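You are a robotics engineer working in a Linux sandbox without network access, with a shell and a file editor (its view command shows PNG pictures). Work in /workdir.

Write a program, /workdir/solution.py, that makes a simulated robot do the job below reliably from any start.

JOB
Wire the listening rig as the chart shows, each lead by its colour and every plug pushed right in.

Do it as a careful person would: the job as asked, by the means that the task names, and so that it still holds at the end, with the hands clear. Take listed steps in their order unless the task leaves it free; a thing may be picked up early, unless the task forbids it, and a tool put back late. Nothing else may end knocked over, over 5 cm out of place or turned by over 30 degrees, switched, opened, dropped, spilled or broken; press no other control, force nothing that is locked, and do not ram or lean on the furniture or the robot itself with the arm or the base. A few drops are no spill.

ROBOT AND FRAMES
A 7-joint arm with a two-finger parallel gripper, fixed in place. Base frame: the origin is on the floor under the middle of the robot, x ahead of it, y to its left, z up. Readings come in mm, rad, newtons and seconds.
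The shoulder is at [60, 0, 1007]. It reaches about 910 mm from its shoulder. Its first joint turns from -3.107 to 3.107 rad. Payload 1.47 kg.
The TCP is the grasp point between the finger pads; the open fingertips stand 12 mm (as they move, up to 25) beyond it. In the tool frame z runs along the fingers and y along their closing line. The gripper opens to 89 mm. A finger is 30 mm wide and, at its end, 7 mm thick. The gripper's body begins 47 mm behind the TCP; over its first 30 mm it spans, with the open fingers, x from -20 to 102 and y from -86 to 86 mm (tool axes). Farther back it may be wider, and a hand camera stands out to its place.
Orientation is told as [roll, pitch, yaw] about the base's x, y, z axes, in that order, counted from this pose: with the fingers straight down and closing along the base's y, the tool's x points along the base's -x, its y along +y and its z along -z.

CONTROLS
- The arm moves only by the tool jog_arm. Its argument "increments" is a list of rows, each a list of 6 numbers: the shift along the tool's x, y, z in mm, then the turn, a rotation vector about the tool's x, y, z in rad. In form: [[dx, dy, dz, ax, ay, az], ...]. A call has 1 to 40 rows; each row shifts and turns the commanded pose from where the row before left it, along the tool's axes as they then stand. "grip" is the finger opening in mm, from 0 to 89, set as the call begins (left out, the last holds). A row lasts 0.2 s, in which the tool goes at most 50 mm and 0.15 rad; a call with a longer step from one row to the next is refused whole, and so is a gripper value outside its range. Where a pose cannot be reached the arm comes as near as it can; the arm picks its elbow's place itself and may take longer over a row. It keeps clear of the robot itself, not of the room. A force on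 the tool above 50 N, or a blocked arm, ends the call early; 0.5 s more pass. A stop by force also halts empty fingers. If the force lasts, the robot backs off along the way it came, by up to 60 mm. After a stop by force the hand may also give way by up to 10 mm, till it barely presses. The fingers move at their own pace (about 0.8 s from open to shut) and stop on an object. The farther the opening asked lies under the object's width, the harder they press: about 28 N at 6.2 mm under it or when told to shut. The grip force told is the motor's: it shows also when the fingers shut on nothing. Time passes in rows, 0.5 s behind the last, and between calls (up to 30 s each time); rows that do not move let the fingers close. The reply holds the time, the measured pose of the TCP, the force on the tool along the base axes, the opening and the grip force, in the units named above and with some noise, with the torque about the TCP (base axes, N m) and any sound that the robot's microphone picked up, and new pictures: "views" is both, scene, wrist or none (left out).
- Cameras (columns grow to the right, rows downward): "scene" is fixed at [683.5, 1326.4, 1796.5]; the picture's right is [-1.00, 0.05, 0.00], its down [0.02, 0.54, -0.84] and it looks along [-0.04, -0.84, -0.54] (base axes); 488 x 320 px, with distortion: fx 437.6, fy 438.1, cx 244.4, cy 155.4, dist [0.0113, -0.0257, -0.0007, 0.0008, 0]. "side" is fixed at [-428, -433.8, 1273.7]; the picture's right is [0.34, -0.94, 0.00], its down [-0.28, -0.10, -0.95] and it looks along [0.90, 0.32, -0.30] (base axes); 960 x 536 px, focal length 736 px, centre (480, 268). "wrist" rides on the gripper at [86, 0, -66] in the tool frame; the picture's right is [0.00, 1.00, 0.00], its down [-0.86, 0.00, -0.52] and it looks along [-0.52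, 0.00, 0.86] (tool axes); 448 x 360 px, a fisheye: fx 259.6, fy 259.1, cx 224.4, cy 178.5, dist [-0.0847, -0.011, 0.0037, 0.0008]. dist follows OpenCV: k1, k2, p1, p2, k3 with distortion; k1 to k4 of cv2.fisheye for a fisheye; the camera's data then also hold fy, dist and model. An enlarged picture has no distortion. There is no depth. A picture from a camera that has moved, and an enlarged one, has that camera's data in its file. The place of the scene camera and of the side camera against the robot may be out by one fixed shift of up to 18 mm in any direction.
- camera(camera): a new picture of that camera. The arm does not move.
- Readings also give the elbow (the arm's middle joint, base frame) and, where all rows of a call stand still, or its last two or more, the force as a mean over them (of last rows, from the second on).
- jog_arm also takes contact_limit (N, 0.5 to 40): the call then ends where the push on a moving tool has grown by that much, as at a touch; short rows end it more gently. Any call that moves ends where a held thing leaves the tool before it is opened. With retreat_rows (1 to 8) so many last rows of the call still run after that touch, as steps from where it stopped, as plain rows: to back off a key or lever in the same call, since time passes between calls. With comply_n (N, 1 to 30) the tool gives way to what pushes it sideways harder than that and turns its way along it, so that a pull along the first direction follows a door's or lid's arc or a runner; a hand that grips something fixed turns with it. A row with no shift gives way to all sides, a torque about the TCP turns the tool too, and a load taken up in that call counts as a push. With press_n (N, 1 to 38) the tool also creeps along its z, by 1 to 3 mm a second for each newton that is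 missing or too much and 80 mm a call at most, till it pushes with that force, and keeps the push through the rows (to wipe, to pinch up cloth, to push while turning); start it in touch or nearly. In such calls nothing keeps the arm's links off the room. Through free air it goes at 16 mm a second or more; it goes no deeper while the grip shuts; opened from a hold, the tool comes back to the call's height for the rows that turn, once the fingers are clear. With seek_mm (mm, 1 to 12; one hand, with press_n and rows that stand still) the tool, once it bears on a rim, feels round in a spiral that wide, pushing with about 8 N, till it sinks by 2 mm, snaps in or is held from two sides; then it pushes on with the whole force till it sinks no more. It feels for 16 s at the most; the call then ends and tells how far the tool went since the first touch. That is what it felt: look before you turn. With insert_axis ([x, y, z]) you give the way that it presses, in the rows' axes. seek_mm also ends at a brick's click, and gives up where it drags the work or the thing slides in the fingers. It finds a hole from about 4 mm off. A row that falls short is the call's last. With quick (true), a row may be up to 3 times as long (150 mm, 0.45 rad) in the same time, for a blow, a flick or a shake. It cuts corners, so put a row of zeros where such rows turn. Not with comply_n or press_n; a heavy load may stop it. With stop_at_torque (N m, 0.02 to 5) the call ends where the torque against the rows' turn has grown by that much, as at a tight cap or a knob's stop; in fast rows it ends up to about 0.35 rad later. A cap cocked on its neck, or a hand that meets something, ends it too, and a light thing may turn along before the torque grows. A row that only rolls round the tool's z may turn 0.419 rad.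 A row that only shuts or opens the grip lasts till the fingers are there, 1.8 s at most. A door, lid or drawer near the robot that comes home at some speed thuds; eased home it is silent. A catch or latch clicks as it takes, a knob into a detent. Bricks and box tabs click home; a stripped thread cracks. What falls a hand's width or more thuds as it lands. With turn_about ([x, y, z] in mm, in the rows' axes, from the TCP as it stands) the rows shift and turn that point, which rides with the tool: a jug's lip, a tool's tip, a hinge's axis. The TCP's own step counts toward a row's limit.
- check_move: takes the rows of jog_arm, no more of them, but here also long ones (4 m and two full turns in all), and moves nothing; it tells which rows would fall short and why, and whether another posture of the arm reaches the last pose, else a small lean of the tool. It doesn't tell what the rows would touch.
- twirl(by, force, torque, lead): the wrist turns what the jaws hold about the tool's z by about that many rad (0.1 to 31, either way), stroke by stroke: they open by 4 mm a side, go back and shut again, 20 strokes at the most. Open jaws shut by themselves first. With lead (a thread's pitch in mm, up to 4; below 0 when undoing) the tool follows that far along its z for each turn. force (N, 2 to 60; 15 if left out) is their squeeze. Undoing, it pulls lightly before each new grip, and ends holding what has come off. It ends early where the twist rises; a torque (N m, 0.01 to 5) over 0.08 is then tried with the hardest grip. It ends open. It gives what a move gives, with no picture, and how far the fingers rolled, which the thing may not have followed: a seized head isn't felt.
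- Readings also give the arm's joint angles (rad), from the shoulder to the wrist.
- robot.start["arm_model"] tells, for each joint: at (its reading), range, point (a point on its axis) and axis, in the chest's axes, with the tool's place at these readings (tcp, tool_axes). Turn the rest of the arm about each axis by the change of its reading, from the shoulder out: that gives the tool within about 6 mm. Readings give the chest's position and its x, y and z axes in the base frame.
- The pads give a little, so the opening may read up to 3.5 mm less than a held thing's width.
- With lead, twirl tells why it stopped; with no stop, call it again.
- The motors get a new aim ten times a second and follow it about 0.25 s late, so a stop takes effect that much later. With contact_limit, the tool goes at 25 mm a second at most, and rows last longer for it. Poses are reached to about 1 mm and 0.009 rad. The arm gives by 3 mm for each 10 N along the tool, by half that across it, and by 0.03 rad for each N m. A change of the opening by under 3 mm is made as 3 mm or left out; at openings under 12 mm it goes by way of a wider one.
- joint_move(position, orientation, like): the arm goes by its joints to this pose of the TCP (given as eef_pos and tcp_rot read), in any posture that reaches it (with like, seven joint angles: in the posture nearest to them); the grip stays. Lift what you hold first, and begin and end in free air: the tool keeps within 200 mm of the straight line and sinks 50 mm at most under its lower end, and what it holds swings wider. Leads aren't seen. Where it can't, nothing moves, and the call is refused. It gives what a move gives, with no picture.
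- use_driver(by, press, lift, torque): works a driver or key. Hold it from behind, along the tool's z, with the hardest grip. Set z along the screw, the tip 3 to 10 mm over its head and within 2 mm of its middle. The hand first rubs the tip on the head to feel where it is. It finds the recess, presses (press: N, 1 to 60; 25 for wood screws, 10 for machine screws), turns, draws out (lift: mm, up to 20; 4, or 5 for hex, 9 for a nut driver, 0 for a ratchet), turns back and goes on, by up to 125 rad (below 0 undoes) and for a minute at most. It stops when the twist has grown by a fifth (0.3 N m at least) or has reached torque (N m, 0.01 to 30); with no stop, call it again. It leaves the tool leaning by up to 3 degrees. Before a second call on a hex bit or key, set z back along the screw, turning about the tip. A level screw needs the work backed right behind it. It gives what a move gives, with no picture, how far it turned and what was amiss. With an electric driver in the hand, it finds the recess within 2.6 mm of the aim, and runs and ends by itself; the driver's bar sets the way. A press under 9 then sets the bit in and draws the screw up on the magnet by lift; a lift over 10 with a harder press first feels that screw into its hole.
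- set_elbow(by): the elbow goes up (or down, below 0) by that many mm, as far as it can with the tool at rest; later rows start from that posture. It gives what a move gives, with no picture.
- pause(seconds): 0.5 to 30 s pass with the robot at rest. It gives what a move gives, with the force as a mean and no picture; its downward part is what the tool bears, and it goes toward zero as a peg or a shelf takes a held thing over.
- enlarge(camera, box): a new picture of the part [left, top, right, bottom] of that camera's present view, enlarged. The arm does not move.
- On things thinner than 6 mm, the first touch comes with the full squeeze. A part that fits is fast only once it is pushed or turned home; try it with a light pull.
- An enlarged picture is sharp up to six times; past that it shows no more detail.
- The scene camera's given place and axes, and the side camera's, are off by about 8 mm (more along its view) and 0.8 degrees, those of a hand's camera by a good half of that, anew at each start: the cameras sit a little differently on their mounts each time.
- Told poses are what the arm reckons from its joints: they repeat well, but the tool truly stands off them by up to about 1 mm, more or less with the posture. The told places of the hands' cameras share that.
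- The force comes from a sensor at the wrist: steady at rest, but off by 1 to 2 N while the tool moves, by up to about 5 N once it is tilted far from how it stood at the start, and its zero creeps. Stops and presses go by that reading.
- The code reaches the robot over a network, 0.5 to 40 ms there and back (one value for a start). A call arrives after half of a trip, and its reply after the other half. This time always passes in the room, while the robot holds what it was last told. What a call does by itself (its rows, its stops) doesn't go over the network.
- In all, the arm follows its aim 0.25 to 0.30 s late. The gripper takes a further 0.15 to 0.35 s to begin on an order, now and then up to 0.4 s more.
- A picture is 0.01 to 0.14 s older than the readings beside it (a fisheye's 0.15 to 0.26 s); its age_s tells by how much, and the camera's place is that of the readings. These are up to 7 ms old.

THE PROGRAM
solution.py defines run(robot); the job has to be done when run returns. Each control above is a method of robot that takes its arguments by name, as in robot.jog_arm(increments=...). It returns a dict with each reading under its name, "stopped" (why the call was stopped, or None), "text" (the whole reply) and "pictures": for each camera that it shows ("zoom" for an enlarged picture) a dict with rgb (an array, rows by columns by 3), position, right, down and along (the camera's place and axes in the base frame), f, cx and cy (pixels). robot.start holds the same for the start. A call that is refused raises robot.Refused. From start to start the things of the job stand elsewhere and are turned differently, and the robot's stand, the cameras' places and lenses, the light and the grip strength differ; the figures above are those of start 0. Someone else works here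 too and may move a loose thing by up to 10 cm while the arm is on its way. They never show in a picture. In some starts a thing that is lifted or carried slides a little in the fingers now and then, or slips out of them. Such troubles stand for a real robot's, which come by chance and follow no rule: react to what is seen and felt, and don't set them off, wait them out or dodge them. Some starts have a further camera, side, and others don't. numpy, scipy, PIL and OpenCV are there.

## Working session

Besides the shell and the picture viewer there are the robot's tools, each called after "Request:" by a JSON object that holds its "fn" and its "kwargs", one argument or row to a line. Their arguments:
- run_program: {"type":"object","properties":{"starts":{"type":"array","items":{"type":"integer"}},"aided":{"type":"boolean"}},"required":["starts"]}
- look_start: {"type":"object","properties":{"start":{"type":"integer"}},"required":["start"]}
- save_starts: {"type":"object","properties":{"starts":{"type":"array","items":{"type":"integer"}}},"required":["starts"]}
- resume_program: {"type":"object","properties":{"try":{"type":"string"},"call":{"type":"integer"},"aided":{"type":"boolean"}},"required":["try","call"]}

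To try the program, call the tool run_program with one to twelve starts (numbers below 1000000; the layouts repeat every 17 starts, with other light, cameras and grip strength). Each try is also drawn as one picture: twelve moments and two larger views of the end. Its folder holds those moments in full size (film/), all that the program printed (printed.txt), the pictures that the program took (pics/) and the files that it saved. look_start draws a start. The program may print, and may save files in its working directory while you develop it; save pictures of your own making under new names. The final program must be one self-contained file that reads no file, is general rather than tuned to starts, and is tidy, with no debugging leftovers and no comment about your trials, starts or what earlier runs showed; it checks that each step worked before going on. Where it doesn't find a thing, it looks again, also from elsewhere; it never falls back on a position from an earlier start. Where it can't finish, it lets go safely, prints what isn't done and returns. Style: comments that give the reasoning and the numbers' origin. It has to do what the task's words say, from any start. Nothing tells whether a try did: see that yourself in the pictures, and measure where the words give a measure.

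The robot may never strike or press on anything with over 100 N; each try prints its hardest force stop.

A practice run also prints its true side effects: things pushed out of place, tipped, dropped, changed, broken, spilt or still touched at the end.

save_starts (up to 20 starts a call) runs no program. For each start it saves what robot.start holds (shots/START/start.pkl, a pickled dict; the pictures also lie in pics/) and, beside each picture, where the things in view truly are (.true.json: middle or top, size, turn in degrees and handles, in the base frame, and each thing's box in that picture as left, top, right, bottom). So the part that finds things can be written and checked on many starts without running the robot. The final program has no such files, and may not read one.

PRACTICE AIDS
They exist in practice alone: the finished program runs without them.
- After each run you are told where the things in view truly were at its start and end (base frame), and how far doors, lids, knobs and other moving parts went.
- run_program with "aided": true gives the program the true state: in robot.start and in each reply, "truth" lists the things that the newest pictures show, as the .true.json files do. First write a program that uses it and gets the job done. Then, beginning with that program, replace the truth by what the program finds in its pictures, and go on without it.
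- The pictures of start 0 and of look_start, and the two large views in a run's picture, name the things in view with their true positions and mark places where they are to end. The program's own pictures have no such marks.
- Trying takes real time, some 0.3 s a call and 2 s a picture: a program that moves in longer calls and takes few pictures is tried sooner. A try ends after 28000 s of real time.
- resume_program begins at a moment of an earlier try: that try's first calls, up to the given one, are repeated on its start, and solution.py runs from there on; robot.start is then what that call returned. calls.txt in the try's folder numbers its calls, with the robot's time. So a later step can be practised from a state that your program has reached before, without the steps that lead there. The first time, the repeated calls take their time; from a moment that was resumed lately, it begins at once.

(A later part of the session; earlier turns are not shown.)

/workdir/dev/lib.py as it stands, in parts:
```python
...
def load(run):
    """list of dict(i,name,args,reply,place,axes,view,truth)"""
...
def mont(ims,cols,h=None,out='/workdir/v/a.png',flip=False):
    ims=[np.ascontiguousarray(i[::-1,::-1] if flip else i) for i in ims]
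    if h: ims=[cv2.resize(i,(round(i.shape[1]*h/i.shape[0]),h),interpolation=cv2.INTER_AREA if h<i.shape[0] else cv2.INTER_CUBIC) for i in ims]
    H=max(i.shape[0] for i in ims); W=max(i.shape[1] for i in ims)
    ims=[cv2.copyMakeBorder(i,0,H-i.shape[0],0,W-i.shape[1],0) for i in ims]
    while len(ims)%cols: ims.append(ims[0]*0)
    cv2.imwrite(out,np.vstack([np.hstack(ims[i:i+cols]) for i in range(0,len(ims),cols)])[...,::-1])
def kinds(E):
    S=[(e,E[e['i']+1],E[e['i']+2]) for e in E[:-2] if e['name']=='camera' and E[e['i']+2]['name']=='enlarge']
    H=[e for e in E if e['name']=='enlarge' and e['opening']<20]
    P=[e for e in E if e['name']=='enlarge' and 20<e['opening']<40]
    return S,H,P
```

Request:
{"fn": "run_program", "kwargs": {
  "starts": [0,2,3,4,5,7,8,9,11,13,16,18],
  "aided": true
}}

```text
start 0: the program ran to its end; ended at 494 s after 325 calls; force stops 0; side effects: none; picture: runs/019_start0/film.png
truly, at the start (base frame, mm): red lead middle [595.0, 62.0, 757.0]; red plug middle [688.0, 19.0, 761.0], turned -137.0 degrees; red plug middle [633.0, -33.0, 761.0], turned -137.0 degrees; blue lead middle [471.0, -32.0, 757.0]; blue plug middle [597.0, -67.0, 761.0], turned -137.0 degrees; blue plug middle [499.0, -160.0, 761.0], turned -137.0 degrees; yellow lead middle [682.0, 144.0, 757.0]; yellow plug middle [775.0, 101.0, 761.0], turned -137.0 degrees; yellow plug middle [720.0, 50.0, 761.0], turned -137.0 degrees
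truly, at the end (base frame, mm): red lead middle [695.0, 59.0, 780.0]; red plug middle [782.0, 10.0, 788.0], turned -136.0 degrees; red plug middle [740.0, -30.0, 788.0], turned -136.0 degrees; blue lead middle [565.0, -55.0, 774.0]; blue plug middle [707.0, -62.0, 788.0], turned -136.0 degrees; blue plug middle [567.0, -196.0, 788.0], turned -136.0 degrees; yellow lead middle [590.0, -85.0, 774.0]; yellow plug middle [627.0, -136.0, 788.0], turned -136.0 degrees; yellow plug middle [673.0, -94.0, 788.0], turned -136.0 degrees; listening rig middle [639.0, -33.0, 817.0], turned -136.0 degrees; wiring chart middle [844.0, -282.0, 933.0], turned -134.0 degrees
Setback with the red lead: the fingers have no firm hold of the plug (opening 0.0 mm).
Setback with the blue lead: the fingers have no firm hold of the plug (opening 0.0 mm).
Done: all plugs are home as the chart shows.

start 2: the program ran to its end; ended at 559 s after 362 calls; force stops 0; side effects: none; picture: runs/019_start2/film.png
truly, at the start (base frame, mm): red lead middle [490.0, -181.0, 757.0]; red plug middle [527.0, -276.0, 761.0], turned -180.0 degrees; red plug middle [452.0, -276.0, 761.0], turned -180.0 degrees; blue lead middle [335.0, -164.0, 757.0]; blue plug middle [402.0, -276.0, 761.0], turned -180.0 degrees; blue plug middle [267.0, -276.0, 761.0], turned -180.0 degrees; yellow lead middle [610.0, -181.0, 757.0]; yellow plug middle [647.0, -276.0, 761.0], turned -180.0 degrees; yellow plug middle [572.0, -276.0, 761.0], turned -180.0 degrees
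truly, at the end (base frame, mm): red lead middle [563.0, -251.0, 781.0]; red plug middle [591.0, -346.0, 788.0], turned 180.0 degrees; red plug middle [532.0, -346.0, 788.0], turned -180.0 degrees; blue lead middle [389.0, -243.0, 774.0]; blue plug middle [486.0, -346.0, 788.0], turned -180.0 degrees; blue plug middle [293.0, -346.0, 788.0], turned 180.0 degrees; yellow lead middle [385.0, -282.0, 776.0]; yellow plug middle [378.0, -346.0, 788.0], turned 180.0 degrees; yellow plug middle [440.0, -346.0, 788.0], turned -180.0 degrees; listening rig middle [457.0, -279.0, 817.0], turned -180.0 degrees; wiring chart middle [461.0, -594.0, 933.0], turned 180.0 degrees
 lead: something lies under the fingers.
Setback with the red lead: the fingers have no firm hold of the plug (opening 0.0 mm).
Setback with the blue lead: the fingers have no firm hold of the plug (opening 0.0 mm).
Done: all plugs are home as the chart shows.

start 3: the program ran to its end; ended at 469 s after 318 calls; force stops 0; side effects: none; picture: runs/019_start3/film.png
truly, at the start (base frame, mm): red lead middle [498.0, 229.0, 757.0]; red plug middle [592.0, 189.0, 761.0], turned -134.0 degrees; red plug middle [540.0, 135.0, 761.0], turned -134.0 degrees; blue lead middle [378.0, 129.0, 757.0]; blue plug middle [505.0, 100.0, 761.0], turned -134.0 degrees; blue plug middle [411.0, 3.0, 761.0], turned -134.0 degrees; yellow lead middle [581.0, 315.0, 757.0]; yellow plug middle [676.0, 276.0, 761.0], turned -134.0 degrees; yellow plug middle [623.0, 222.0, 761.0], turned -134.0 degrees; listening rig middle [545.0, 137.0, 817.0], turned -134.0 degrees; wiring chart middle [755.0, -94.0, 933.0], turned -137.0 degrees
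truly, at the end (base frame, mm): red lead middle [598.0, 231.0, 780.0]; red plug middle [687.0, 186.0, 788.0], turned -134.0 degrees; red plug middle [646.0, 144.0, 788.0], turned -134.0 degrees; blue lead middle [473.0, 113.0, 774.0]; blue plug middle [614.0, 111.0, 788.0], turned -134.0 degrees; blue plug middle [479.0, -28.0, 788.0], turned -134.0 degrees; yellow lead middle [498.0, 84.0, 774.0]; yellow plug middle [538.0, 33.0, 788.0], turned -134.0 degrees; yellow plug middle [582.0, 78.0, 788.0], turned -134.0 degrees; listening rig middle [546.0, 137.0, 817.0], turned -134.0 degrees; wiring chart middle [755.0, -94.0, 933.0], turned -137.0 degrees
Setback with the red lead: the fingers have no firm hold of the plug (opening 0.0 mm).
Setback with the blue lead: the fingers have no firm hold of the plug (opening 0.0 mm).
Done: all plugs are home as the chart shows.

start 4: the program ran to its end; ended at 550 s after 359 calls; force stops 0; side effects: none; picture: runs/019_start4/film.png
truly, at the start (base frame, mm): red lead middle [572.0, 161.0, 757.0]; red plug middle [668.0, 126.0, 761.0], turned -132.0 degrees; red plug middle [618.0, 70.0, 761.0], turned -132.0 degrees; blue lead middle [456.0, 56.0, 757.0]; blue plug middle [585.0, 32.0, 761.0], turned -132.0 degrees; blue plug middle [495.0, -69.0, 761.0], turned -132.0 degrees; yellow lead middle [652.0, 251.0, 757.0]; yellow plug middle [748.0, 216.0, 761.0], turned -132.0 degrees; yellow plug middle [698.0, 160.0, 761.0], turned -132.0 degrees; listening rig middle [623.0, 72.0, 817.0], turned -132.0 degrees; wiring chart middle [829.0, -187.0, 933.0], turned -143.0 degrees
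truly, at the end (base frame, mm): red lead middle [673.0, 166.0, 780.0]; red plug middle [762.0, 126.0, 788.0], turned -132.0 degrees; red plug middle [724.0, 83.0, 788.0], turned -131.0 degrees; blue lead middle [552.0, 44.0, 774.0]; blue plug middle [693.0, 48.0, 788.0], turned -131.0 degrees; blue plug middle [565.0, -97.0, 788.0], turned -132.0 degrees; yellow lead middle [580.0, 14.0, 776.0]; yellow plug middle [621.0, -33.0, 788.0], turned -132.0 degrees; yellow plug middle [663.0, 14.0, 788.0], turned -131.0 degrees; listening rig middle [624.0, 72.0, 817.0], turned -132.0 degrees
 firm hold of the plug (opening 0.0 mm).
Setback with the red lead: the fingers have no firm hold of the plug (opening 0.0 mm).
Setback with the blue lead: the fingers have no firm hold of the plug (opening 0.0 mm).
Done: all plugs are home as the chart shows.

start 5: the program ran to its end; ended at 539 s after 361 calls; force stops 0; side effects: none; picture: runs/019_start5/film.png
truly, at the start (base frame, mm): red lead middle [525.0, 127.0, 757.0]; red plug middle [618.0, 84.0, 761.0], turned -136.0 degrees; red plug middle [563.0, 33.0, 761.0], turned -136.0 degrees; blue lead middle [401.0, 33.0, 757.0]; blue plug middle [527.0, -2.0, 761.0], turned -136.0 degrees; blue plug middle [429.0, -95.0, 761.0], turned -136.0 degrees; yellow lead middle [612.0, 210.0, 757.0]; yellow plug middle [705.0, 167.0, 761.0], turned -136.0 degrees; yellow plug middle [650.0, 115.0, 761.0], turned -136.0 degrees; listening rig middle [569.0, 34.0, 817.0], turned -136.0 degrees; wiring chart middle [785.0, -211.0, 933.0], turned -135.0 degrees
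truly, at the end (base frame, mm): red lead middle [626.0, 126.0, 780.0]; red plug middle [712.0, 77.0, 788.0], turned -137.0 degrees; red plug middle [670.0, 37.0, 788.0], turned -136.0 degrees; blue lead middle [495.0, 13.0, 774.0]; blue plug middle [636.0, 5.0, 788.0], turned -136.0 degrees; blue plug middle [496.0, -128.0, 788.0], turned -137.0 degrees; yellow lead middle [518.0, -20.0, 784.0]; yellow plug middle [557.0, -70.0, 788.0], turned -137.0 degrees; yellow plug middle [603.0, -27.0, 788.0], turned -136.0 degrees; listening rig middle [569.0, 34.0, 817.0], turned -136.0 degrees
 firm hold of the plug (opening 0.0 mm).
Setback with the red lead: the fingers have no firm hold of the plug (opening 0.0 mm).
Setback with the blue lead: the fingers have no firm hold of the plug (opening 0.0 mm).
Done: all plugs are home as the chart shows.

start 7: the program ran to its end; ended at 1602 s after 1017 calls; force stops 0; side effects: none; picture: runs/019_start7/film.png
truly, at the start (base frame, mm): red lead middle [556.0, 16.0, 757.0]; red plug middle [651.0, -21.0, 761.0], turned -133.0 degrees; red plug middle [600.0, -76.0, 761.0], turned -133.0 degrees; blue lead middle [438.0, -85.0, 757.0]; blue plug middle [565.0, -112.0, 761.0], turned -133.0 degrees; blue plug middle [473.0, -211.0, 761.0], turned -133.0 degrees; yellow lead middle [638.0, 104.0, 757.0]; yellow plug middle [733.0, 66.0, 761.0], turned -133.0 degrees; yellow plug middle [682.0, 12.0, 761.0], turned -133.0 degrees; listening rig middle [605.0, -74.0, 817.0], turned -133.0 degrees; wiring chart middle [817.0, -287.0, 933.0], turned -133.0 degrees
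truly, at the end (base frame, mm): red lead middle [658.0, 20.0, 780.0]; red plug middle [747.0, -24.0, 788.0], turned -133.0 degrees; red plug middle [707.0, -66.0, 788.0], turned -133.0 degrees; blue lead middle [540.0, -96.0, 775.0]; blue plug middle [542.0, -241.0, 788.0], turned -134.0 degrees; blue plug middle [673.0, -98.0, 788.0], turned -134.0 degrees; yellow lead middle [641.0, -92.0, 781.0]; yellow plug middle [575.0, -119.0, 762.0], turned -54.0 degrees; yellow plug middle [644.0, -133.0, 788.0], turned -133.0 degrees; listening rig middle [606.0, -75.0, 817.0], turned -133.0 degrees; wiring chart middle [817.0, -287.0, 933.0], turned -133.0 degrees
me.
Setback with the blue lead: the plug stuck before it was home.
Setback with the blue lead: the plug stuck before it was home.
Setback with the blue lead: the plug stuck before it was home.
Not done: blue plug into crossover LOW, yellow plug into tweeter IN

start 8: the program ran to its end; ended at 802 s after 471 calls; force stops 0; side effects: none; picture: runs/019_start8/film.png
truly, at the start (base frame, mm): red lead middle [493.0, -350.0, 757.0]; red plug middle [530.0, -445.0, 761.0], turned -180.0 degrees; red plug middle [455.0, -445.0, 761.0], turned -180.0 degrees; blue lead middle [337.0, -334.0, 757.0]; blue plug middle [405.0, -446.0, 761.0], turned -180.0 degrees; blue plug middle [270.0, -446.0, 761.0], turned -180.0 degrees; yellow lead middle [612.0, -350.0, 757.0]; yellow plug middle [650.0, -445.0, 761.0], turned -180.0 degrees; yellow plug middle [575.0, -445.0, 761.0], turned -180.0 degrees; listening rig middle [460.0, -448.0, 817.0], turned -180.0 degrees
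truly, at the end (base frame, mm): red lead middle [567.0, -421.0, 780.0]; red plug middle [594.0, -515.0, 788.0], turned 180.0 degrees; red plug middle [536.0, -515.0, 788.0], turned -180.0 degrees; blue lead middle [404.0, -419.0, 778.0]; blue plug middle [296.0, -516.0, 788.0], turned -180.0 degrees; blue plug middle [490.0, -514.0, 788.0], turned -180.0 degrees; yellow lead middle [396.0, -433.0, 778.0]; yellow plug middle [381.0, -516.0, 788.0], turned -180.0 degrees; yellow plug middle [444.0, -516.0, 788.0], turned -180.0 degrees; listening rig middle [460.0, -448.0, 817.0], turned -180.0 degrees; wiring chart middle [443.0, -754.0, 933.0], turned 180.0 degrees
s.
Setback with the yellow lead: something lies under the fingers.
Setback with the red lead: something lies under the fingers.
Setback with the blue lead: the fingers have no firm hold of the plug (opening 0.0 mm).
Done: all plugs are home as the chart shows.

start 9: the program ran to its end; ended at 409 s after 280 calls; force stops 0; side effects: none; picture: runs/019_start9/film.png
truly, at the start (base frame, mm): red lead middle [569.0, 169.0, 757.0]; red plug middle [665.0, 133.0, 761.0], turned -132.0 degrees; red plug middle [614.0, 78.0, 761.0], turned -132.0 degrees; blue lead middle [452.0, 66.0, 757.0]; blue plug middle [580.0, 41.0, 761.0], turned -132.0 degrees; blue plug middle [489.0, -59.0, 761.0], turned -132.0 degrees; yellow lead middle [650.0, 258.0, 757.0]; yellow plug middle [746.0, 222.0, 761.0], turned -132.0 degrees; yellow plug middle [695.0, 166.0, 761.0], turned -132.0 degrees; listening rig middle [619.0, 80.0, 817.0], turned -132.0 degrees; wiring chart middle [815.0, -169.0, 933.0], turned -132.0 degrees
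truly, at the end (base frame, mm): red lead middle [670.0, 175.0, 780.0]; red plug middle [760.0, 132.0, 788.0], turned -133.0 degrees; red plug middle [720.0, 89.0, 788.0], turned -132.0 degrees; blue lead middle [548.0, 53.0, 774.0]; blue plug middle [689.0, 55.0, 788.0], turned -132.0 degrees; blue plug middle [558.0, -88.0, 788.0], turned -133.0 degrees; yellow lead middle [575.0, 24.0, 774.0]; yellow plug middle [616.0, -25.0, 788.0], turned -133.0 degrees; yellow plug middle [658.0, 21.0, 788.0], turned -132.0 degrees; listening rig middle [620.0, 79.0, 817.0], turned -132.0 degrees; wiring chart middle [815.0, -169.0, 933.0], turned -132.0 degrees
Done: all plugs are home as the chart shows.

start 11: the program ran to its end; ended at 964 s after 589 calls; force stops 0; side effects: none; picture: runs/019_start11/film.png
truly, at the start (base frame, mm): red lead middle [515.0, 47.0, 757.0]; red plug middle [610.0, 10.0, 761.0], turned -133.0 degrees; red plug middle [559.0, -45.0, 761.0], turned -133.0 degrees; blue lead middle [397.0, -56.0, 757.0]; blue plug middle [525.0, -82.0, 761.0], turned -133.0 degrees; blue plug middle [434.0, -181.0, 761.0], turned -133.0 degrees; yellow lead middle [596.0, 135.0, 757.0]; yellow plug middle [691.0, 98.0, 761.0], turned -133.0 degrees; yellow plug middle [640.0, 43.0, 761.0], turned -133.0 degrees; listening rig middle [564.0, -43.0, 817.0], turned -133.0 degrees
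truly, at the end (base frame, mm): red lead middle [611.0, 55.0, 780.0]; red plug middle [701.0, 12.0, 788.0], turned -132.0 degrees; red plug middle [662.0, -31.0, 788.0], turned -132.0 degrees; blue lead middle [509.0, -62.0, 776.0]; blue plug middle [501.0, -209.0, 788.0], turned -132.0 degrees; blue plug middle [631.0, -65.0, 788.0], turned 49.0 degrees; yellow lead middle [511.0, -42.0, 763.0]; yellow plug middle [564.0, -54.0, 762.0], turned -132.0 degrees; yellow plug middle [601.0, -99.0, 788.0], turned -132.0 degrees; listening rig middle [562.0, -41.0, 817.0], turned -132.0 degrees; wiring chart middle [779.0, -263.0, 933.0], turned -138.0 degrees
ith the yellow lead: the fingers missed the cord.
Setback with the yellow lead: the plug's way is blocked.
Setback with the yellow lead: the plug's way is blocked.
Setback with the yellow lead: the fingers missed the cord.
Not done: yellow plug into tweeter IN

start 13: the program ran to its end; ended at 540 s after 360 calls; force stops 0; side effects: none; picture: runs/019_start13/film.png
truly, at the start (base frame, mm): red lead middle [542.0, 65.0, 757.0]; red plug middle [636.0, 25.0, 761.0], turned -135.0 degrees; red plug middle [583.0, -28.0, 761.0], turned -135.0 degrees; blue lead middle [421.0, -33.0, 757.0]; blue plug middle [548.0, -64.0, 761.0], turned -135.0 degrees; blue plug middle [453.0, -160.0, 761.0], turned -135.0 degrees; yellow lead middle [626.0, 150.0, 757.0]; yellow plug middle [720.0, 110.0, 761.0], turned -135.0 degrees; yellow plug middle [667.0, 57.0, 761.0], turned -135.0 degrees
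truly, at the end (base frame, mm): red lead middle [642.0, 67.0, 780.0]; red plug middle [730.0, 20.0, 788.0], turned -135.0 degrees; red plug middle [689.0, -21.0, 788.0], turned -135.0 degrees; blue lead middle [515.0, -50.0, 774.0]; blue plug middle [657.0, -54.0, 788.0], turned -135.0 degrees; blue plug middle [520.0, -191.0, 788.0], turned -135.0 degrees; yellow lead middle [542.0, -81.0, 774.0]; yellow plug middle [580.0, -131.0, 788.0], turned -135.0 degrees; yellow plug middle [624.0, -86.0, 788.0], turned -134.0 degrees; listening rig middle [589.0, -27.0, 817.0], turned -135.0 degrees
firm hold of the plug (opening 0.0 mm).
Setback with the blue lead: the fingers have no firm hold of the plug (opening 0.0 mm).
Setback with the blue lead: the fingers have no firm hold of the plug (opening 0.0 mm).
Done: all plugs are home as the chart shows.

start 16: the program ran to its end; ended at 707 s after 426 calls; force stops 0; side effects: none; picture: runs/019_start16/film.png
truly, at the start (base frame, mm): red lead middle [597.0, 51.0, 757.0]; red plug middle [689.0, 6.0, 761.0], turned -138.0 degrees; red plug middle [633.0, -45.0, 761.0], turned -138.0 degrees; blue lead middle [471.0, -41.0, 757.0]; blue plug middle [596.0, -78.0, 761.0], turned -138.0 degrees; blue plug middle [496.0, -169.0, 761.0], turned -138.0 degrees; yellow lead middle [686.0, 131.0, 757.0]; yellow plug middle [778.0, 86.0, 761.0], turned -138.0 degrees; yellow plug middle [722.0, 36.0, 761.0], turned -138.0 degrees
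truly, at the end (base frame, mm): red lead middle [698.0, 47.0, 780.0]; red plug middle [783.0, -4.0, 788.0], turned -138.0 degrees; red plug middle [740.0, -43.0, 788.0], turned -138.0 degrees; blue lead middle [564.0, -63.0, 774.0]; blue plug middle [706.0, -74.0, 788.0], turned -138.0 degrees; blue plug middle [562.0, -204.0, 788.0], turned -138.0 degrees; yellow lead middle [589.0, -97.0, 780.0]; yellow plug middle [625.0, -147.0, 788.0], turned -138.0 degrees; yellow plug middle [672.0, -105.0, 788.0], turned -137.0 degrees; listening rig middle [639.0, -43.0, 817.0], turned -138.0 degrees
Setback with the yellow lead: something lies under the fingers.
Setback with the yellow lead: something lies under the fingers.
Setback with the blue lead: the fingers have no firm hold of the plug (opening 0.0 mm).
Done: all plugs are home as the chart shows.

start 18: the program ran to its end; ended at 508 s after 327 calls; force stops 0; side effects: none; picture: runs/019_start18/film.png
truly, at the start (base frame, mm): red lead middle [575.0, 17.0, 757.0]; red plug middle [669.0, -24.0, 761.0], turned -136.0 degrees; red plug middle [615.0, -77.0, 761.0], turned -136.0 degrees; blue lead middle [453.0, -79.0, 757.0]; blue plug middle [579.0, -112.0, 761.0], turned -136.0 degrees; blue plug middle [483.0, -206.0, 761.0], turned -136.0 degrees; yellow lead middle [661.0, 101.0, 757.0]; yellow plug middle [754.0, 59.0, 761.0], turned -136.0 degrees; yellow plug middle [701.0, 7.0, 761.0], turned -136.0 degrees; listening rig middle [620.0, -75.0, 817.0], turned -136.0 degrees
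truly, at the end (base frame, mm): red lead middle [676.0, 17.0, 780.0]; red plug middle [763.0, -30.0, 788.0], turned -136.0 degrees; red plug middle [721.0, -71.0, 788.0], turned -135.0 degrees; blue lead middle [547.0, -98.0, 773.0]; blue plug middle [688.0, -103.0, 788.0], turned -135.0 degrees; blue plug middle [550.0, -239.0, 788.0], turned -136.0 degrees; yellow lead middle [570.0, -130.0, 784.0]; yellow plug middle [610.0, -179.0, 788.0], turned -136.0 degrees; yellow plug middle [655.0, -136.0, 788.0], turned -135.0 degrees; listening rig middle [620.0, -75.0, 817.0], turned -136.0 degrees; wiring chart middle [820.0, -327.0, 933.0], turned -133.0 degrees
Setback with the yellow lead: the fingers have no firm hold of the plug (opening 0.0 mm).
Setback with the red lead: the fingers have no firm hold of the plug (opening 0.0 mm).
Done: all plugs are home as the chart shows.
```

```bash
cd /workdir; for s in 7 11; do echo "== $s"; grep -vE "nut|held" runs/019_start$s/out.txt | sed 's/survey [0-9]* \[[^]]*\] [-0-9.]* /sv /' | cut -c1-170 | awk '{ if ($0!=p) print; p=$0 }' | head -105; done
```

```text
== 7
 sv 7 set() {} r[188 -72  7]-3,0 1.6 r[111 -73  7]2,0 1.6 y[ -7 -72  7]2,0 1.6 y[ 67 -72  7]-3,0 1.5 b[374 -73  7]-3,0 1.5 b[238 -73  7]-3,0 1.4
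mount [-2.1 -2.3  1.6] {'red': (1, 2), 'blue': (3, 6), 'yellow': (4, 5)}
 sv 14 set() {} y[ 68 -72  7]-2,0 1.6 y[ -8 -72  7]3,0 1.5 r[187 -74  7]-2,0 1.4 b[370 -75  7]-2,0 1.4 r[112 -73  7]3,0 1.4 b[237 -74  7]-2,0 1.3
yellow 4
 close y[ 68 -72  6]-0,-1 0.0 1.0
  touch -1.0 [0.1 0.  0.4]
  push -3:0 -1:0 2:0 4:0 7:-0 10:0 11:1 13:3 14:5 17:4 18:6 20:9 20:9 21:11 21:14 22:14 22:17 24:14 28:11 30:11 30:11 32:11! 32:15 drift [1.1 0.2] 17.0
 sv 11 {4} {4: -0.9} r[187 -73  7]-2,0 1.6 r[111 -71  7]3,0 1.5 b[371 -75  7]-2,0 1.4 b[236 -73  7]-2,0 1.4 y[ 44 -107  7]58,0 1.4
yellow 5
 close y[ 46 -107  6]59,-2 0.0 1.0
  touch -1.2 [-0.3 -0.1  0.3]
  DROP 3 0.2 [262.5 -99.2  79.2] 0.0 73
Setback with the yellow lead: the fingers have no firm hold of the plug (opening 0.0 mm).
 sv 10 {4} {4: 0.2} b[373 -74  7]-2,0 1.4 y[258 -87  7]-112,0 1.4 r[112 -73  7]3,0 1.4 r[188 -73  7]-2,0 1.4 b[227 -74  7]3,0 0.9
yellow 5
Setback with the yellow lead: the hand can't get over the plug.
 sv 11 {4} {4: -0.1} r[112 -71  7]3,0 1.5 r[189 -71  7]-2,0 1.5 y[259 -84  7]-107,0 1.4 b[373 -71  7]-2,0 1.4 b[228 -73  7]3,0 0.9
yellow 5
  touch 2.8 [-0.5 -0.1  1.8]
  cord [ 160.  -100.4   25. ] 7.6 14.0 0.0 [ 269.3 -100.     7.4]
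Setback with the yellow lead: the fingers missed the cord.
 sv 12 {4} {4: -0.1} y[266 -91  7]-107,0 1.5 b[373 -72  7]-2,0 1.5 r[112 -72  7]3,0 1.4 r[201 -71  7]-7,0 1.0 b[227 -74  7]3,0 1.0 y[207 -45  7]8,0 0.9
yellow 5
  touch 24.9 [-0.4 -0.1 -0.1]
Setback with the yellow lead: something lies under the fingers.
 sv 14 {4} {4: 0.5} b[373 -73  7]-2,0 1.4 y[265 -82  7]-97,0 1.4 r[112 -73  7]3,0 1.4 r[205 -70  7]-12,0 1.2 b[219 -68  7]13,0 1.0
yellow 5
  touch -0.6 [-0.4 -0.4  0.5]
  cord [ 174.2 -117.7   25. ] 18.4 14.0 2.9 [ 260.6 -100.5    7.4]
  drawn [ 200.4 -149.8   51.7] 2.9 [ 2.3 -1.8 -0.4]
 sv 12 {4} {4: -0.4} r[113 -72  7]-2,0 1.6 b[373 -72  7]-2,0 1.4 y[ 247 -155  7]-137,0 1.3 r[194 -73  7]-7,0 1.2 b[211 -63  7]13,0 1.1
yellow 5
  touch 3.9 [-0.6 -0.2  1.2]
  cord [ 237.2 -144.1   25. ] -137.0 26.0 14.8 [ 267.2 -164.1    7.4]
  drawn [ 267.1 -163.5   44.7] 14.8 [-0.2 -0.1 -0.4]
 sv 12 {4} {4: -0.0} r[113 -73  7]-2,0 1.6 b[373 -75  7]-2,0 1.4 r[194 -75  7]-7,0 1.4 y[ 274 -168  7]-127,0 1.3
yellow 5
  touch 2.1 [-0.7 -0.2  0.2]
  cord [ 262.1 -159.2   25. ] -127.1 26.0 14.8 [ 282.1 -179.2    7.4]
  drawn [ 282.6 -178.5   44.9] 14.8 [-0.4 -0.5 -0.3]
 sv 12 {4} {4: -0.6} r[113 -73  7]-2,0 1.5 b[372 -73  7]-2,0 1.4 r[192 -73  7]-7,0 1.4 y[ 273 -165  7]-127,0 1.3 b[212 -60  7]13,0 1.0
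yellow 5
  touch 4.1 [-0.7 -0.5  2. ]
  cord [ 179.3 -146.    25. ] 0.6 14.0 3.2 [ 280.7 -176.4    7.4]
  drawn [ 180.3 -160.4   43.8] 3.2 [ 0.8 -2.2  0.2]
 sv 11 {4} {4: 0.4} r[181 -75  7]-2,0 1.6 r[113 -73  7]-2,0 1.5 b[374 -73  7]-2,0 1.4 y[ 286 -167  7]-122,0 1.4 b[211 -63  7]13,0 1.2
yellow 5
  touch 4.5 [-0.7 -0.4  1.7]
  cord [ 229.9 -128.4   25. ] -121.7 14.0 3.2 [ 278.5 -179.4    7.4]
  drawn [ 229.9 -156.7   58.3] 3.2 [-0.3 -1.   0.1]
 sv 12 {4} {4: 0.1} r[113 -72  7]-2,0 1.6 r[182 -76  7]-2,0 1.5 b[374 -71  7]-2,0 1.4 y[ 274 -194  7]-137,0 1.3 b[213 -59  7]13,0 1.0
red 1
 close r[113 -75  8]-3,-1 0.0 1.0
  touch 0.1 [-0.6 -0.4  0.6]
  push -4:0 -1:0 1:0 4:0 6:-0 9:0 11:1 12:3 15:3 18:3 19:6 20:7 21:9 21:9 23:9 24:9 26:9 27:9 29:9! 30:9 drift [-0.3  0.7] 18.2
 sv 11 {1, 4} {1: 0.0, 4: -0.2} r[178 -80  7]-42,0 1.5 y[ 274 -196  7]-137,0 1.4 b[376 -73  7]-2,0 1.3 b[212 -58  7]13,0 1.0
red 2
 close r[178 -80  9]-43,-0 0.0 1.0
  touch 1.1 [-0.5 -0.3  0.3]
  push -3:0 -1:0 1:0 3:1 7:1 9:0 11:2 12:5 13:5 16:5 18:5 19:9 19:9 20:11 20:13 20:14 21:16 22:17 23:16 24:17 27:14 27:15 30:15! 31:15 drift [-0.3  0.4] 17.7
 sv 10 {1, 2, 4} {2: 0.0, 1: 0.2, 4: 0.0} b[375 -72  7]-2,0 1.4 y[ 274 -195  7]-137,0 1.3 b[213 -59  7]13,0 1.0
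blue 6
 close b[212 -62  9]11,-1 0.0 1.0
  touch 0.1 [-0.6 -0.5  0.6]
  stop [ 272.4 -103.4   84.7] [ 1.6  1.1 -1.5] stopped in row 7: the force on the tool changed by as much a
Setback with the blue lead: the plug's way is blocked.
 sv 10 {1, 2, 4} {2: 0.1, 1: 0.1, 4: 0.2} y[ 287 -128  7]-102,0 1.4 b[375 -72  7]-2,0 1.4 b[217 -60  7]8,0 0.9
blue 6
  touch 0.3 [-0.5 -0.6  0.5]
  cord [ 225.3 -138.3   25. ] -0.3 14.0 3.6 [ 164.  -100.     7.4]
  drawn [ 163.3 -163.7   60.7] 3.6 [-0.3 -0.2  0. ]
 sv 9 {1, 2, 4} {2: -0.3, 1: 0.1, 4: 1.3} y[ 290 -131  7]-112,0 1.5 b[370 -78  7]-32,0 1.4 b[159 -84  7]3,0 1.4
blue 6
 close b[158 -87  8]4,-1 0.0 1.0
  touch -1.1 [-1.4 -0.8  1.5]
  push -3:0 -1:0 2:0 4:-0 8:0 9:0 11:1 13:3 15:4 18:4 20:4 21:8 22:11 23:12 24:11 25:11 27:11 29:11 31:10 32:10! 33:12 drift [-0.3  0.9] 16.2
 sv 6 {1, 2, 4, 6} {2: 0.2, 1: 0.2, 4: -0.1} y[304 -90  7]-87,0 1.5 b[368 -86  7]43,0 1.4
blue 3
 close b[367 -86  7]47,-1 0.0 1.0
  touch -1.7 [-0.3 -0.8  0.6]
  push -4:-0 -1:0 1:0 4:0 6:0 9:0 11:0 12:3 14:6 17:4 19:4 20:7 21:10 21:12 22:13 23:13 23:14 26:12 27:12 28:13 28:16 29:18 29:19 29:19 29:17 29:21 30:20 30:19 30:20 31:2
Setback with the blue lead: the plug stuck before it was home.
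 sv 8 {1, 2, 4, 6} {2: 0.3, 1: 0.4, 3: 5.4, 4: -0.1} y[237 -75  7]-112,0 1.3
blue again 3
 close b[154 -11 36]-0,-2 0.0 1.0
  push 24:6 24:8 24:11 24:13 25:15 25:16 25:17 25:19 25:19 25:17 25:19 26:20 26:19 27:19 28:19 27:19 27:19 drift [0.9 0.3] 16.2
Setback with the blue lead: the plug stuck before it was home.
 sv 8 {1, 2, 4, 6} {2: 0.5, 1: 0.4, 3: 6.3, 4: -0.2} y[238 -75  7]-112,0 1.3
blue again 3
 close b[155 -11 36]-1,-1 0.0 1.0
  push 24:6 24:8 24:12 25:12 25:13 25:16 25:17 25:19 25:18 25:19 26:17 26:21 26:21 27:18 27:19 27:17 27:23 27:21 drift [-0.2  0.5] 16.5
Setback with the blue lead: the plug stuck before it was home.
 sv 7 {1, 2, 4, 6} {2: 0.1, 1: 0.5, 3: 5.4, 4: -0.4} y[239 -75  7]-112,0 1.3
blue again 3
 close b[154 -12 37]-0,-2 0.0 1.0
  push 22:4 23:8 23:11 23:12 23:13 23:14 24:17 24:18 25:19 25:17 25:19 25:20 26:18 26:19 26:19 27:19 27:17 27:20 27:21 drift [0.2 0. ] 16.4
Setback with the blue lead: the plug stuck before it was home.
 sv 8 {1, 2, 4, 6} {2: 0.2, 1: 0.3, 3: 5.8, 4: 0.3} y[240 -75  7]-112,0 1.4
blue again 3
 close b[154 -11 36]-1,-1 0.0 1.0
  push 23:6 23:8 24:12 24:14 24:14 24:16 25:19 25:17 25:19 24:19 26:18 26:20 26:20 26:20 27:19 26:19 27:19 drift [ 0.7 -0.2] 15.9
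Setback with the blue lead: the plug stuck before it was home.
 sv 8 {1, 2, 4, 6} {2: 0.2, 1: 0.4, 3: 6.0, 4: -0.4} y[240 -75  7]-112,0 1.4
blue again 3
 close b[154 -11 36]-1,-1 0.0 1.0
== 11
 sv 7 set() {} r[189 -74  7]-2,0 1.6 r[112 -73  7]3,0 1.5 b[374 -74  7]-2,0 1.5 y[ -8 -73  7]3,0 1.5 b[237 -72  7]3,0 1.4 y[ 67 -73  7]-2,0 1.4
mount [-5.8  4.4 -0.5] {'red': (1, 2), 'blue': (3, 6), 'yellow': (4, 5)}
 sv 13 set() {} r[189 -72  7]-2,0 1.6 r[113 -74  7]3,0 1.5 y[ -8 -73  7]3,0 1.5 y[ 68 -72  7]-2,0 1.5 b[374 -73  7]-2,0 1.4 b[238 -74  7]3,0 1.4
yellow 4
 close y[ 68 -74  7]0,-0 0.0 1.0
  touch 0.2 [0.7 0.5 0.6]
  push -4:0 -1:0 1:0 3:-0 6:0 9:0 11:0 13:3 16:3 18:3 20:5 21:7 22:10 23:10 24:10 26:10 27:10 29:10 30:10 32:10! 32:12 drift [-0.8 -0.2] 18.1
 sv 11 {4} {4: -0.4} r[112 -73  7]3,0 1.6 r[189 -74  7]-2,0 1.4 b[374 -74  7]-2,0 1.4 b[238 -74  7]-2,0 1.4 y[ 46 -108  7]58,0 1.3
yellow 5
 close y[ 45 -109  8]59,-1 0.0 0.9
  touch 1.3 [-0.1  0.9  0.5]
  DROP 4 0.6 [262.8 -80.9  56.7] 0.0 73
Setback with the yellow lead: the fingers have no firm hold of the plug (opening 0.0 mm).
 sv 11 {4} {4: 0.1} r[112 -73  7]3,0 1.6 b[373 -74  7]-2,0 1.4 r[189 -74  7]-2,0 1.4 y[255 -74  7]-72,0 1.2 b[206 -76  7]13,0 1.1
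yellow 5
 close y[254 -75  8]-62,-6 0.0 0.8
  touch 0.9 [0.5 0.  1.3]
  push -3:-0 -1:-0 2:0 4:1 5:5 5:7 5:13 6:14 6:16 6:18 6:18 7:19 6:20 8:19 8:18 9:17 10:19 16:15 17:11 18:11 20:13 22:13 24:12 27:11 29:10 32:9 33:9 33:12 34:15 35:15 36:
Setback with the yellow lead: the plug stuck before it was home.
 sv 12 {4} {4: -0.3} r[112 -73  7]3,0 1.6 b[374 -74  7]-2,0 1.5 r[175 -73  7]8,0 1.4 y[268 -69  7]-52,0 1.3 b[189 -79  7]23,0 1.3
yellow 5
 close y[264 -73  9]-49,-14 0.0 0.8
  touch 0.8 [0.6 0.2 1.6]
  push -4:0 -1:-0 2:-0 3:-0 6:0 9:0 9:3 9:8 10:11 10:13 11:14 11:17 12:19 12:18 11:17 12:20 13:20 13:18 14:20 14:20 15:18 14:19 14:20 drift [-0.3  5.7] 6.0
Setback with the yellow lead: the plug stuck before it was home.
 sv 12 {4} {4: -0.4} r[113 -73  7]3,0 1.6 r[175 -73  7]8,0 1.5 b[192 -83  7]18,0 1.5 b[374 -74  7]-2,0 1.4 y[252 -57  7]-32,0 1.3
yellow 5
 close y[251 -59 10]-36,-1 0.0 0.9
  touch 14.1 [1.1 0.4 1.5]
Setback with the yellow lead: something lies under the fingers.
 sv 13 {4} {4: 0.2} r[112 -73  7]3,0 1.6 r[175 -73  7]8,0 1.5 b[374 -73  7]-2,0 1.4 b[192 -83  7]18,0 1.4 y[249 -56  7]-32,0 1.3
yellow 5
  touch 16.0 [-0.6  0.6  2.1]
Setback with the yellow lead: something lies under the fingers.
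 sv 13 {4} {4: 0.1} r[174 -73  7]8,0 1.6 r[112 -73  7]3,0 1.6 b[374 -73  7]-2,0 1.4 b[192 -83  7]18,0 1.4 y[249 -55  7]-32,0 1.3
yellow 5
 close y[247 -57  9]-35,-0 0.0 0.9
  touch 12.6 [0.8 0.7 1.5]
Setback with the yellow lead: something lies under the fingers.
 sv 13 {4} {4: 0.2} r[112 -73  7]3,0 1.6 r[174 -73  7]8,0 1.5 b[374 -73  7]-2,0 1.4 b[191 -82  7]18,0 1.4 y[241 -53  7]-27,0 1.4
yellow 5
  touch 16.3 [-0.4  0.7  1.6]
Setback with the yellow lead: something lies under the fingers.
 sv 13 {4} {4: 0.4} r[174 -73  7]8,0 1.6 r[112 -73  7]3,0 1.4 b[191 -82  7]18,0 1.4 b[374 -74  7]-2,0 1.4 y[241 -52  7]-27,0 1.4
yellow 5
 close y[240 -54  8]-29,-0 0.0 0.9
  touch 21.1 [ 2.4 -0.3  3.7]
Setback with the yellow lead: something lies under the fingers.
 sv 13 {4} {4: 0.5} r[112 -73  7]3,0 1.6 r[174 -73  7]8,0 1.5 b[191 -82  7]18,0 1.5 b[374 -73  7]-2,0 1.5 y[241 -52  7]-27,0 1.4
yellow 5
  touch 16.1 [0.  0.7 1.1]
Setback with the yellow lead: something lies under the fingers.
 sv 13 {4} {4: 0.3} r[112 -74  7]2,0 1.6 r[174 -73  7]7,0 1.5 b[374 -74  7]-3,0 1.5 b[191 -83  7]17,0 1.4 y[240 -53  7]-28,0 1.4
red 1
 close r[112 -74 10]-0,-1 0.0 1.0
  touch 1.4 [0.6 1.1 1.1]
  push -4:-0 -1:-0 2:-0 4:1 7:-0 9:-0 11:1 12:5 13:7 15:8 17:7 19:8 19:10 20:11 21:13 21:14 22:16 24:15 25:14 27:14 28:15 30:14 31:14! 32:16 drift [0.9 1.9] 14.6
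 sv 9 {1, 4} {1: 0.1, 4: -0.4} r[163 -72  7]-33,0 1.5 b[375 -73  7]-3,0 1.4 b[191 -83  7]17,0 1.4 y[241 -53  7]-28,0 1.3
red 2
 close r[161 -73  9]-32,-0 0.0 1.0
  touch 1.4 [-0.3  0.6  1.3]
  push -4:0 -2:0 2:0 4:1 4:7 seek 21:5 21:8 22:9 22:12 22:13 22:14 24:15 25:15 27:15 29:13 30:13 32:13! 33:16 drift [0.7 2. ] 17.8
 sv 9 {1, 2, 4} {1: 0.2, 2: 0.5, 4: -0.3} b[191 -82  7]18,0 1.5 b[374 -74  7]-2,0 1.4 y[241 -54  7]-27,0 1.4
blue 6
 close b[192 -85 10]16,-1 0.0 1.0
  touch 2.9 [-0.8  1.2  2.4]
  push -4:-0 -1:-1 1:1 4:0 6:0 8:-0 10:3 11:6 11:11 15:4 16:8 17:9 18:10 18:11 19:16 20:16 20:17 27:7 27:13 28:14 30:13 31:13 33:13 33:15 36:13! 36:13 drift [0.8 2.7] 17.
 sv 8 {1, 2, 4, 6} {2: 0.1, 1: 0.2, 6: 0.6, 4: 0.1} y[218 -62  7]-8,0 1.4 b[372 -74  7]42,0 1.2
blue 3
 close b[372 -74  8]48,-1 0.0 1.0
  touch -0.2 [-0.3  1.5  0.4]
  DROP 4 0.8 [155.8 -71.7  55.7] 0.0 399
Setback with the blue lead: the fingers have no firm hold of the plug (opening 0.0 mm).
 sv 8 {1, 2, 4, 6} {2: 0.3, 1: 0.2, 4: 0.3} b[145 -47  7]12,0 1.3 y[218 -64  7]-8,0 1.3
blue 3
 close b[145 -49  9]14,-1 0.0 1.0
  touch 0.3 [-0.1  0.8  0.8]
  push -4:-0 -1:0 1:0 4:1 6:1 9:-0 10:2 12:5 15:4 17:4 18:7 19:9 19:10 20:12 20:13 20:15 24:11 26:12 27:11 29:11! 30:11 drift [-1.4  1.3] 18.4
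 sv 6 {1, 2, 3, 4, 6} {2: 0.2, 1: 0.4, 4: 0.3} y[219 -62  7]-8,0 1.4
yellow 5
 close y[219 -64  8]-11,-0 0.0 0.9
  touch 15.2 [0.3 0.8 2.1]
Setback with the yellow lead: something lies under the fingers.
 sv 7 {1, 2, 3, 4, 6} {2: 0.2, 1: 0.3, 6: 0.4, 4: 0.5} y[219 -62  7]-8,0 1.4
yellow 5
  touch 4.5 [-0.4  0.6  1.7]
  cord [ 241.9 -146.8   25. ] 130.4 14.0 0.0 [ 211.9 -100.     7.4]
Setback with the yellow lead: the fingers missed the cord.
 sv 7 {1, 2, 3, 4, 6} {2: 0.3, 1: 0.5, 6: 0.3, 4: 0.5} y[220 -50  7]-13,0 1.4
yellow 5
 close y[219 -52  8]-15,-0 0.0 0.9
  touch 24.7 [-0.9  0.5  3.4]
Setback with the yellow lead: something lies under the fingers.
 sv 8 {1, 2, 3, 4, 6} {1: 0.4, 2: 0.4, 3: -7.4, 6: 0.5, 4: 0.2} y[220 -50  7]-13,0 1.4
yellow 5
  touch 5.6 [-1.4 -0.1  2.9]
  cord [ 203.2 -116.7   25. ] -14.5 14.0 3.3 [ 211.3 -100.     7.4]
  drawn [ 199.7 -138.3   49.7] 3.3 [-0.1 -2.6  0.5]
 sv 7 {1, 2, 3, 4, 6} {2: 0.3, 1: 0.5, 6: 0.3, 4: 0.2} y[221 -62  7]-18,0 1.4
yellow 5
 close y[221 -63  8]-21,-0 0.0 0.9
  touch 18.0 [-0.2  0.4  3.2]
Setback with the yellow lead: something lies under the fingers.
 sv 8 {1, 2, 3, 4, 6} {2: 0.5, 1: 0.5, 3: -7.0, 6: 0.7, 4: 0.2} y[221 -63  7]-18,0 1.4
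yellow 5
```

```bash
cd /workdir && sed 's/survey [0-9]* \[[^]]*\] [-0-9.]* /sv /' runs/019_start11/out.txt | sed -n 8,34p | cut -c1-420; ls runs/019_start7/film runs/019_start7/pics | head -30; ls runs/019_start7/pics | wc -l; cat dev/lib.py
```

```text
  nut 1 [-0.1  0.1  0.4] shift [ 0.1 40.4 -0.5]
  push -4:0 -1:0 1:0 3:-0 6:0 9:0 11:0 13:3 16:3 18:3 20:5 21:7 22:10 23:10 24:10 26:10 27:10 29:10 30:10 32:10! 32:12 drift [-0.8 -0.2] 18.1
 sv 11 {4} {4: -0.4} r[112 -73  7]3,0 1.6 r[189 -74  7]-2,0 1.4 b[374 -74  7]-2,0 1.4 b[238 -74  7]-2,0 1.4 y[ 46 -108  7]58,0 1.3
yellow 5
 close y[ 45 -109  8]59,-1 0.0 0.9
  touch 1.3 [-0.1  0.9  0.5]
  held [ 1.4 -0.1  0.3] -0.4 -0.8 1.0 15.5
  nut 1 [-1.   0.4  1.3] shift [-1.6 41.   2.2]
  DROP 4 0.6 [262.8 -80.9  56.7] 0.0 73
Setback with the yellow lead: the fingers have no firm hold of the plug (opening 0.0 mm).
 sv 11 {4} {4: 0.1} r[112 -73  7]3,0 1.6 b[373 -74  7]-2,0 1.4 r[189 -74  7]-2,0 1.4 y[255 -74  7]-72,0 1.2 b[206 -76  7]13,0 1.1
yellow 5
 close y[254 -75  8]-62,-6 0.0 0.8
  touch 0.9 [0.5 0.  1.3]
  held [-0.4 -0.  -0.7] -0.0 7.8 0.7 15.9
  nut 1 [-0.4  0.5  1.4] shift [ 0.3 41.9 -4.9]
  push -3:-0 -1:-0 2:0 4:1 5:5 5:7 5:13 6:14 6:16 6:18 6:18 7:19 6:20 8:19 8:18 9:17 10:19 16:15 17:11 18:11 20:13 22:13 24:12 27:11 29:10 32:9 33:9 33:12 34:15 35:15 36:14 37:14 38:14 39:15 41:15 drift [ 1.9 19.9] 3.0
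Setback with the yellow lead: the plug stuck before it was home.
 sv 12 {4} {4: -0.3} r[112 -73  7]3,0 1.6 b[374 -74  7]-2,0 1.5 r[175 -73  7]8,0 1.4 y[268 -69  7]-52,0 1.3 b[189 -79  7]23,0 1.3
yellow 5
 close y[264 -73  9]-49,-14 0.0 0.8
  touch 0.8 [0.6 0.2 1.6]
  held [-0.7 -0.1 -0.6] -0.1 7.0 0.6 15.5
  nut 1 [-0.5  0.4  1.2] shift [-0.5 42.4 -4.4]
  push -4:0 -1:-0 2:-0 3:-0 6:0 9:0 9:3 9:8 10:11 10:13 11:14 11:17 12:19 12:18 11:17 12:20 13:20 13:18 14:20 14:20 15:18 14:19 14:20 drift [-0.3  5.7] 6.0
Setback with the yellow lead: the plug stuck before it was home.
 sv 12 {4} {4: -0.4} r[113 -73  7]3,0 1.6 r[175 -73  7]8,0 1.5 b[192 -83  7]18,0 1.5 b[374 -74  7]-2,0 1.4 y[252 -57  7]-32,0 1.3
runs/019_start7/film:
00_0s.png
01_53s.png
02_98s.png
03_156s.png
04_247s.png
05_382s.png
06_585s.png
07_723s.png
08_891s.png
09_1103s.png
10_1358s.png
11_1602s.png

runs/019_start7/pics:
000_scene.json
000_scene.png
000_side.json
000_side.png
000_wrist.json
000_wrist.png
003_wrist.json
003_wrist.png
005_wrist.json
005_wrist.png
006_zoom.json
006_zoom.png
007_zoom.json
007_zoom.png
009_wrist.json
332
import sys,pickle,time,glob
exec(''.join(open(f'/workdir/src/{f}.py').read() for f in ('a_head','b_vision','c_arm','d_job')))
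np.set_printoptions(precision=2,suppress=True,linewidth=220)
def load(run):
    """list of dict(i,name,args,reply,place,axes,view,truth)"""
    L=pickle.load(open(f'/workdir/runs/{run}/log.pkl','rb')); mount=np.zeros(6); out=[]; opens=[]
    for i,(name,k,r) in enumerate(L):
        if 'eef_pos' in r: place=np.array(r['eef_pos']); axes=Rotation.from_euler('xyz',r['tcp_rot']).as_matrix()@Hand.DOWN; op=r['grip_width']
        p=r.get('pictures') or {}; p=p.get('wrist') or p.get('zoom')
        v=View(p,axes,mount) if p else None
        if v and v.fisheye is not None and op>85 and len(opens)<4: opens.append(v)
        out.append(dict(i=i,name=name,args=k,reply=r,place=place,axes=axes,view=v,opening=op,truth=r.get('truth')))
    calibrate_mount(opens,out[0]['place'])
    return out
def true_rig(E):
    t=[x for e in E[:12] if e['truth'] for x in [[y for y in e['truth'] if 'plug' in y['name']]] if len(x)==6][0]
    P=np.array([x['centre'] for x in t]); us=np.array([113,188,238,373,-7,68.]); ctr=P.mean(0)
    u=((us-us.mean())@(P-ctr)); u[2]=0; u=unit(u); n=np.array([-u[1],u[0],0]); o=ctr-us.mean()*u+74.5*n; o[2]=787.8
    return Rig(o,heading_of(n))
def mont(ims,cols,h=None,out='/workdir/v/a.png',flip=False):
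    ims=[np.ascontiguousarray(i[::-1,::-1] if flip else i) for i in ims]
    if h: ims=[cv2.resize(i,(round(i.shape[1]*h/i.shape[0]),h),interpolation=cv2.INTER_AREA if h<i.shape[0] else cv2.INTER_CUBIC) for i in ims]
    H=max(i.shape[0] for i in ims); W=max(i.shape[1] for i in ims)
    ims=[cv2.copyMakeBorder(i,0,H-i.shape[0],0,W-i.shape[1],0) for i in ims]
    while len(ims)%cols: ims.append(ims[0]*0)
    cv2.imwrite(out,np.vstack([np.hstack(ims[i:i+cols]) for i in range(0,len(ims),cols)])[...,::-1])
def kinds(E):
    S=[(e,E[e['i']+1],E[e['i']+2]) for e in E[:-2] if e['name']=='camera' and E[e['i']+2]['name']=='enlarge']
    H=[e for e in E if e['name']=='enlarge' and e['opening']<20]
    P=[e for e in E if e['name']=='enlarge' and 20<e['opening']<40]
    return S,H,P
```

```bash
cd /workdir && cat > dev/v4.py <<'E'
exec(open('/workdir/dev/lib.py').read())
E=load('019_start11'); S,H,P=kinds(E)
ims=[e['view'].rgb for e in H[:4]]
E=load('019_start7'); S,H,P=kinds(E)
ims+=[e['view'].rgb for e in (H[-1],P[-1])]
mont(ims,3,380)
E
python3 dev/v4.py
```

```text
(no output)
```

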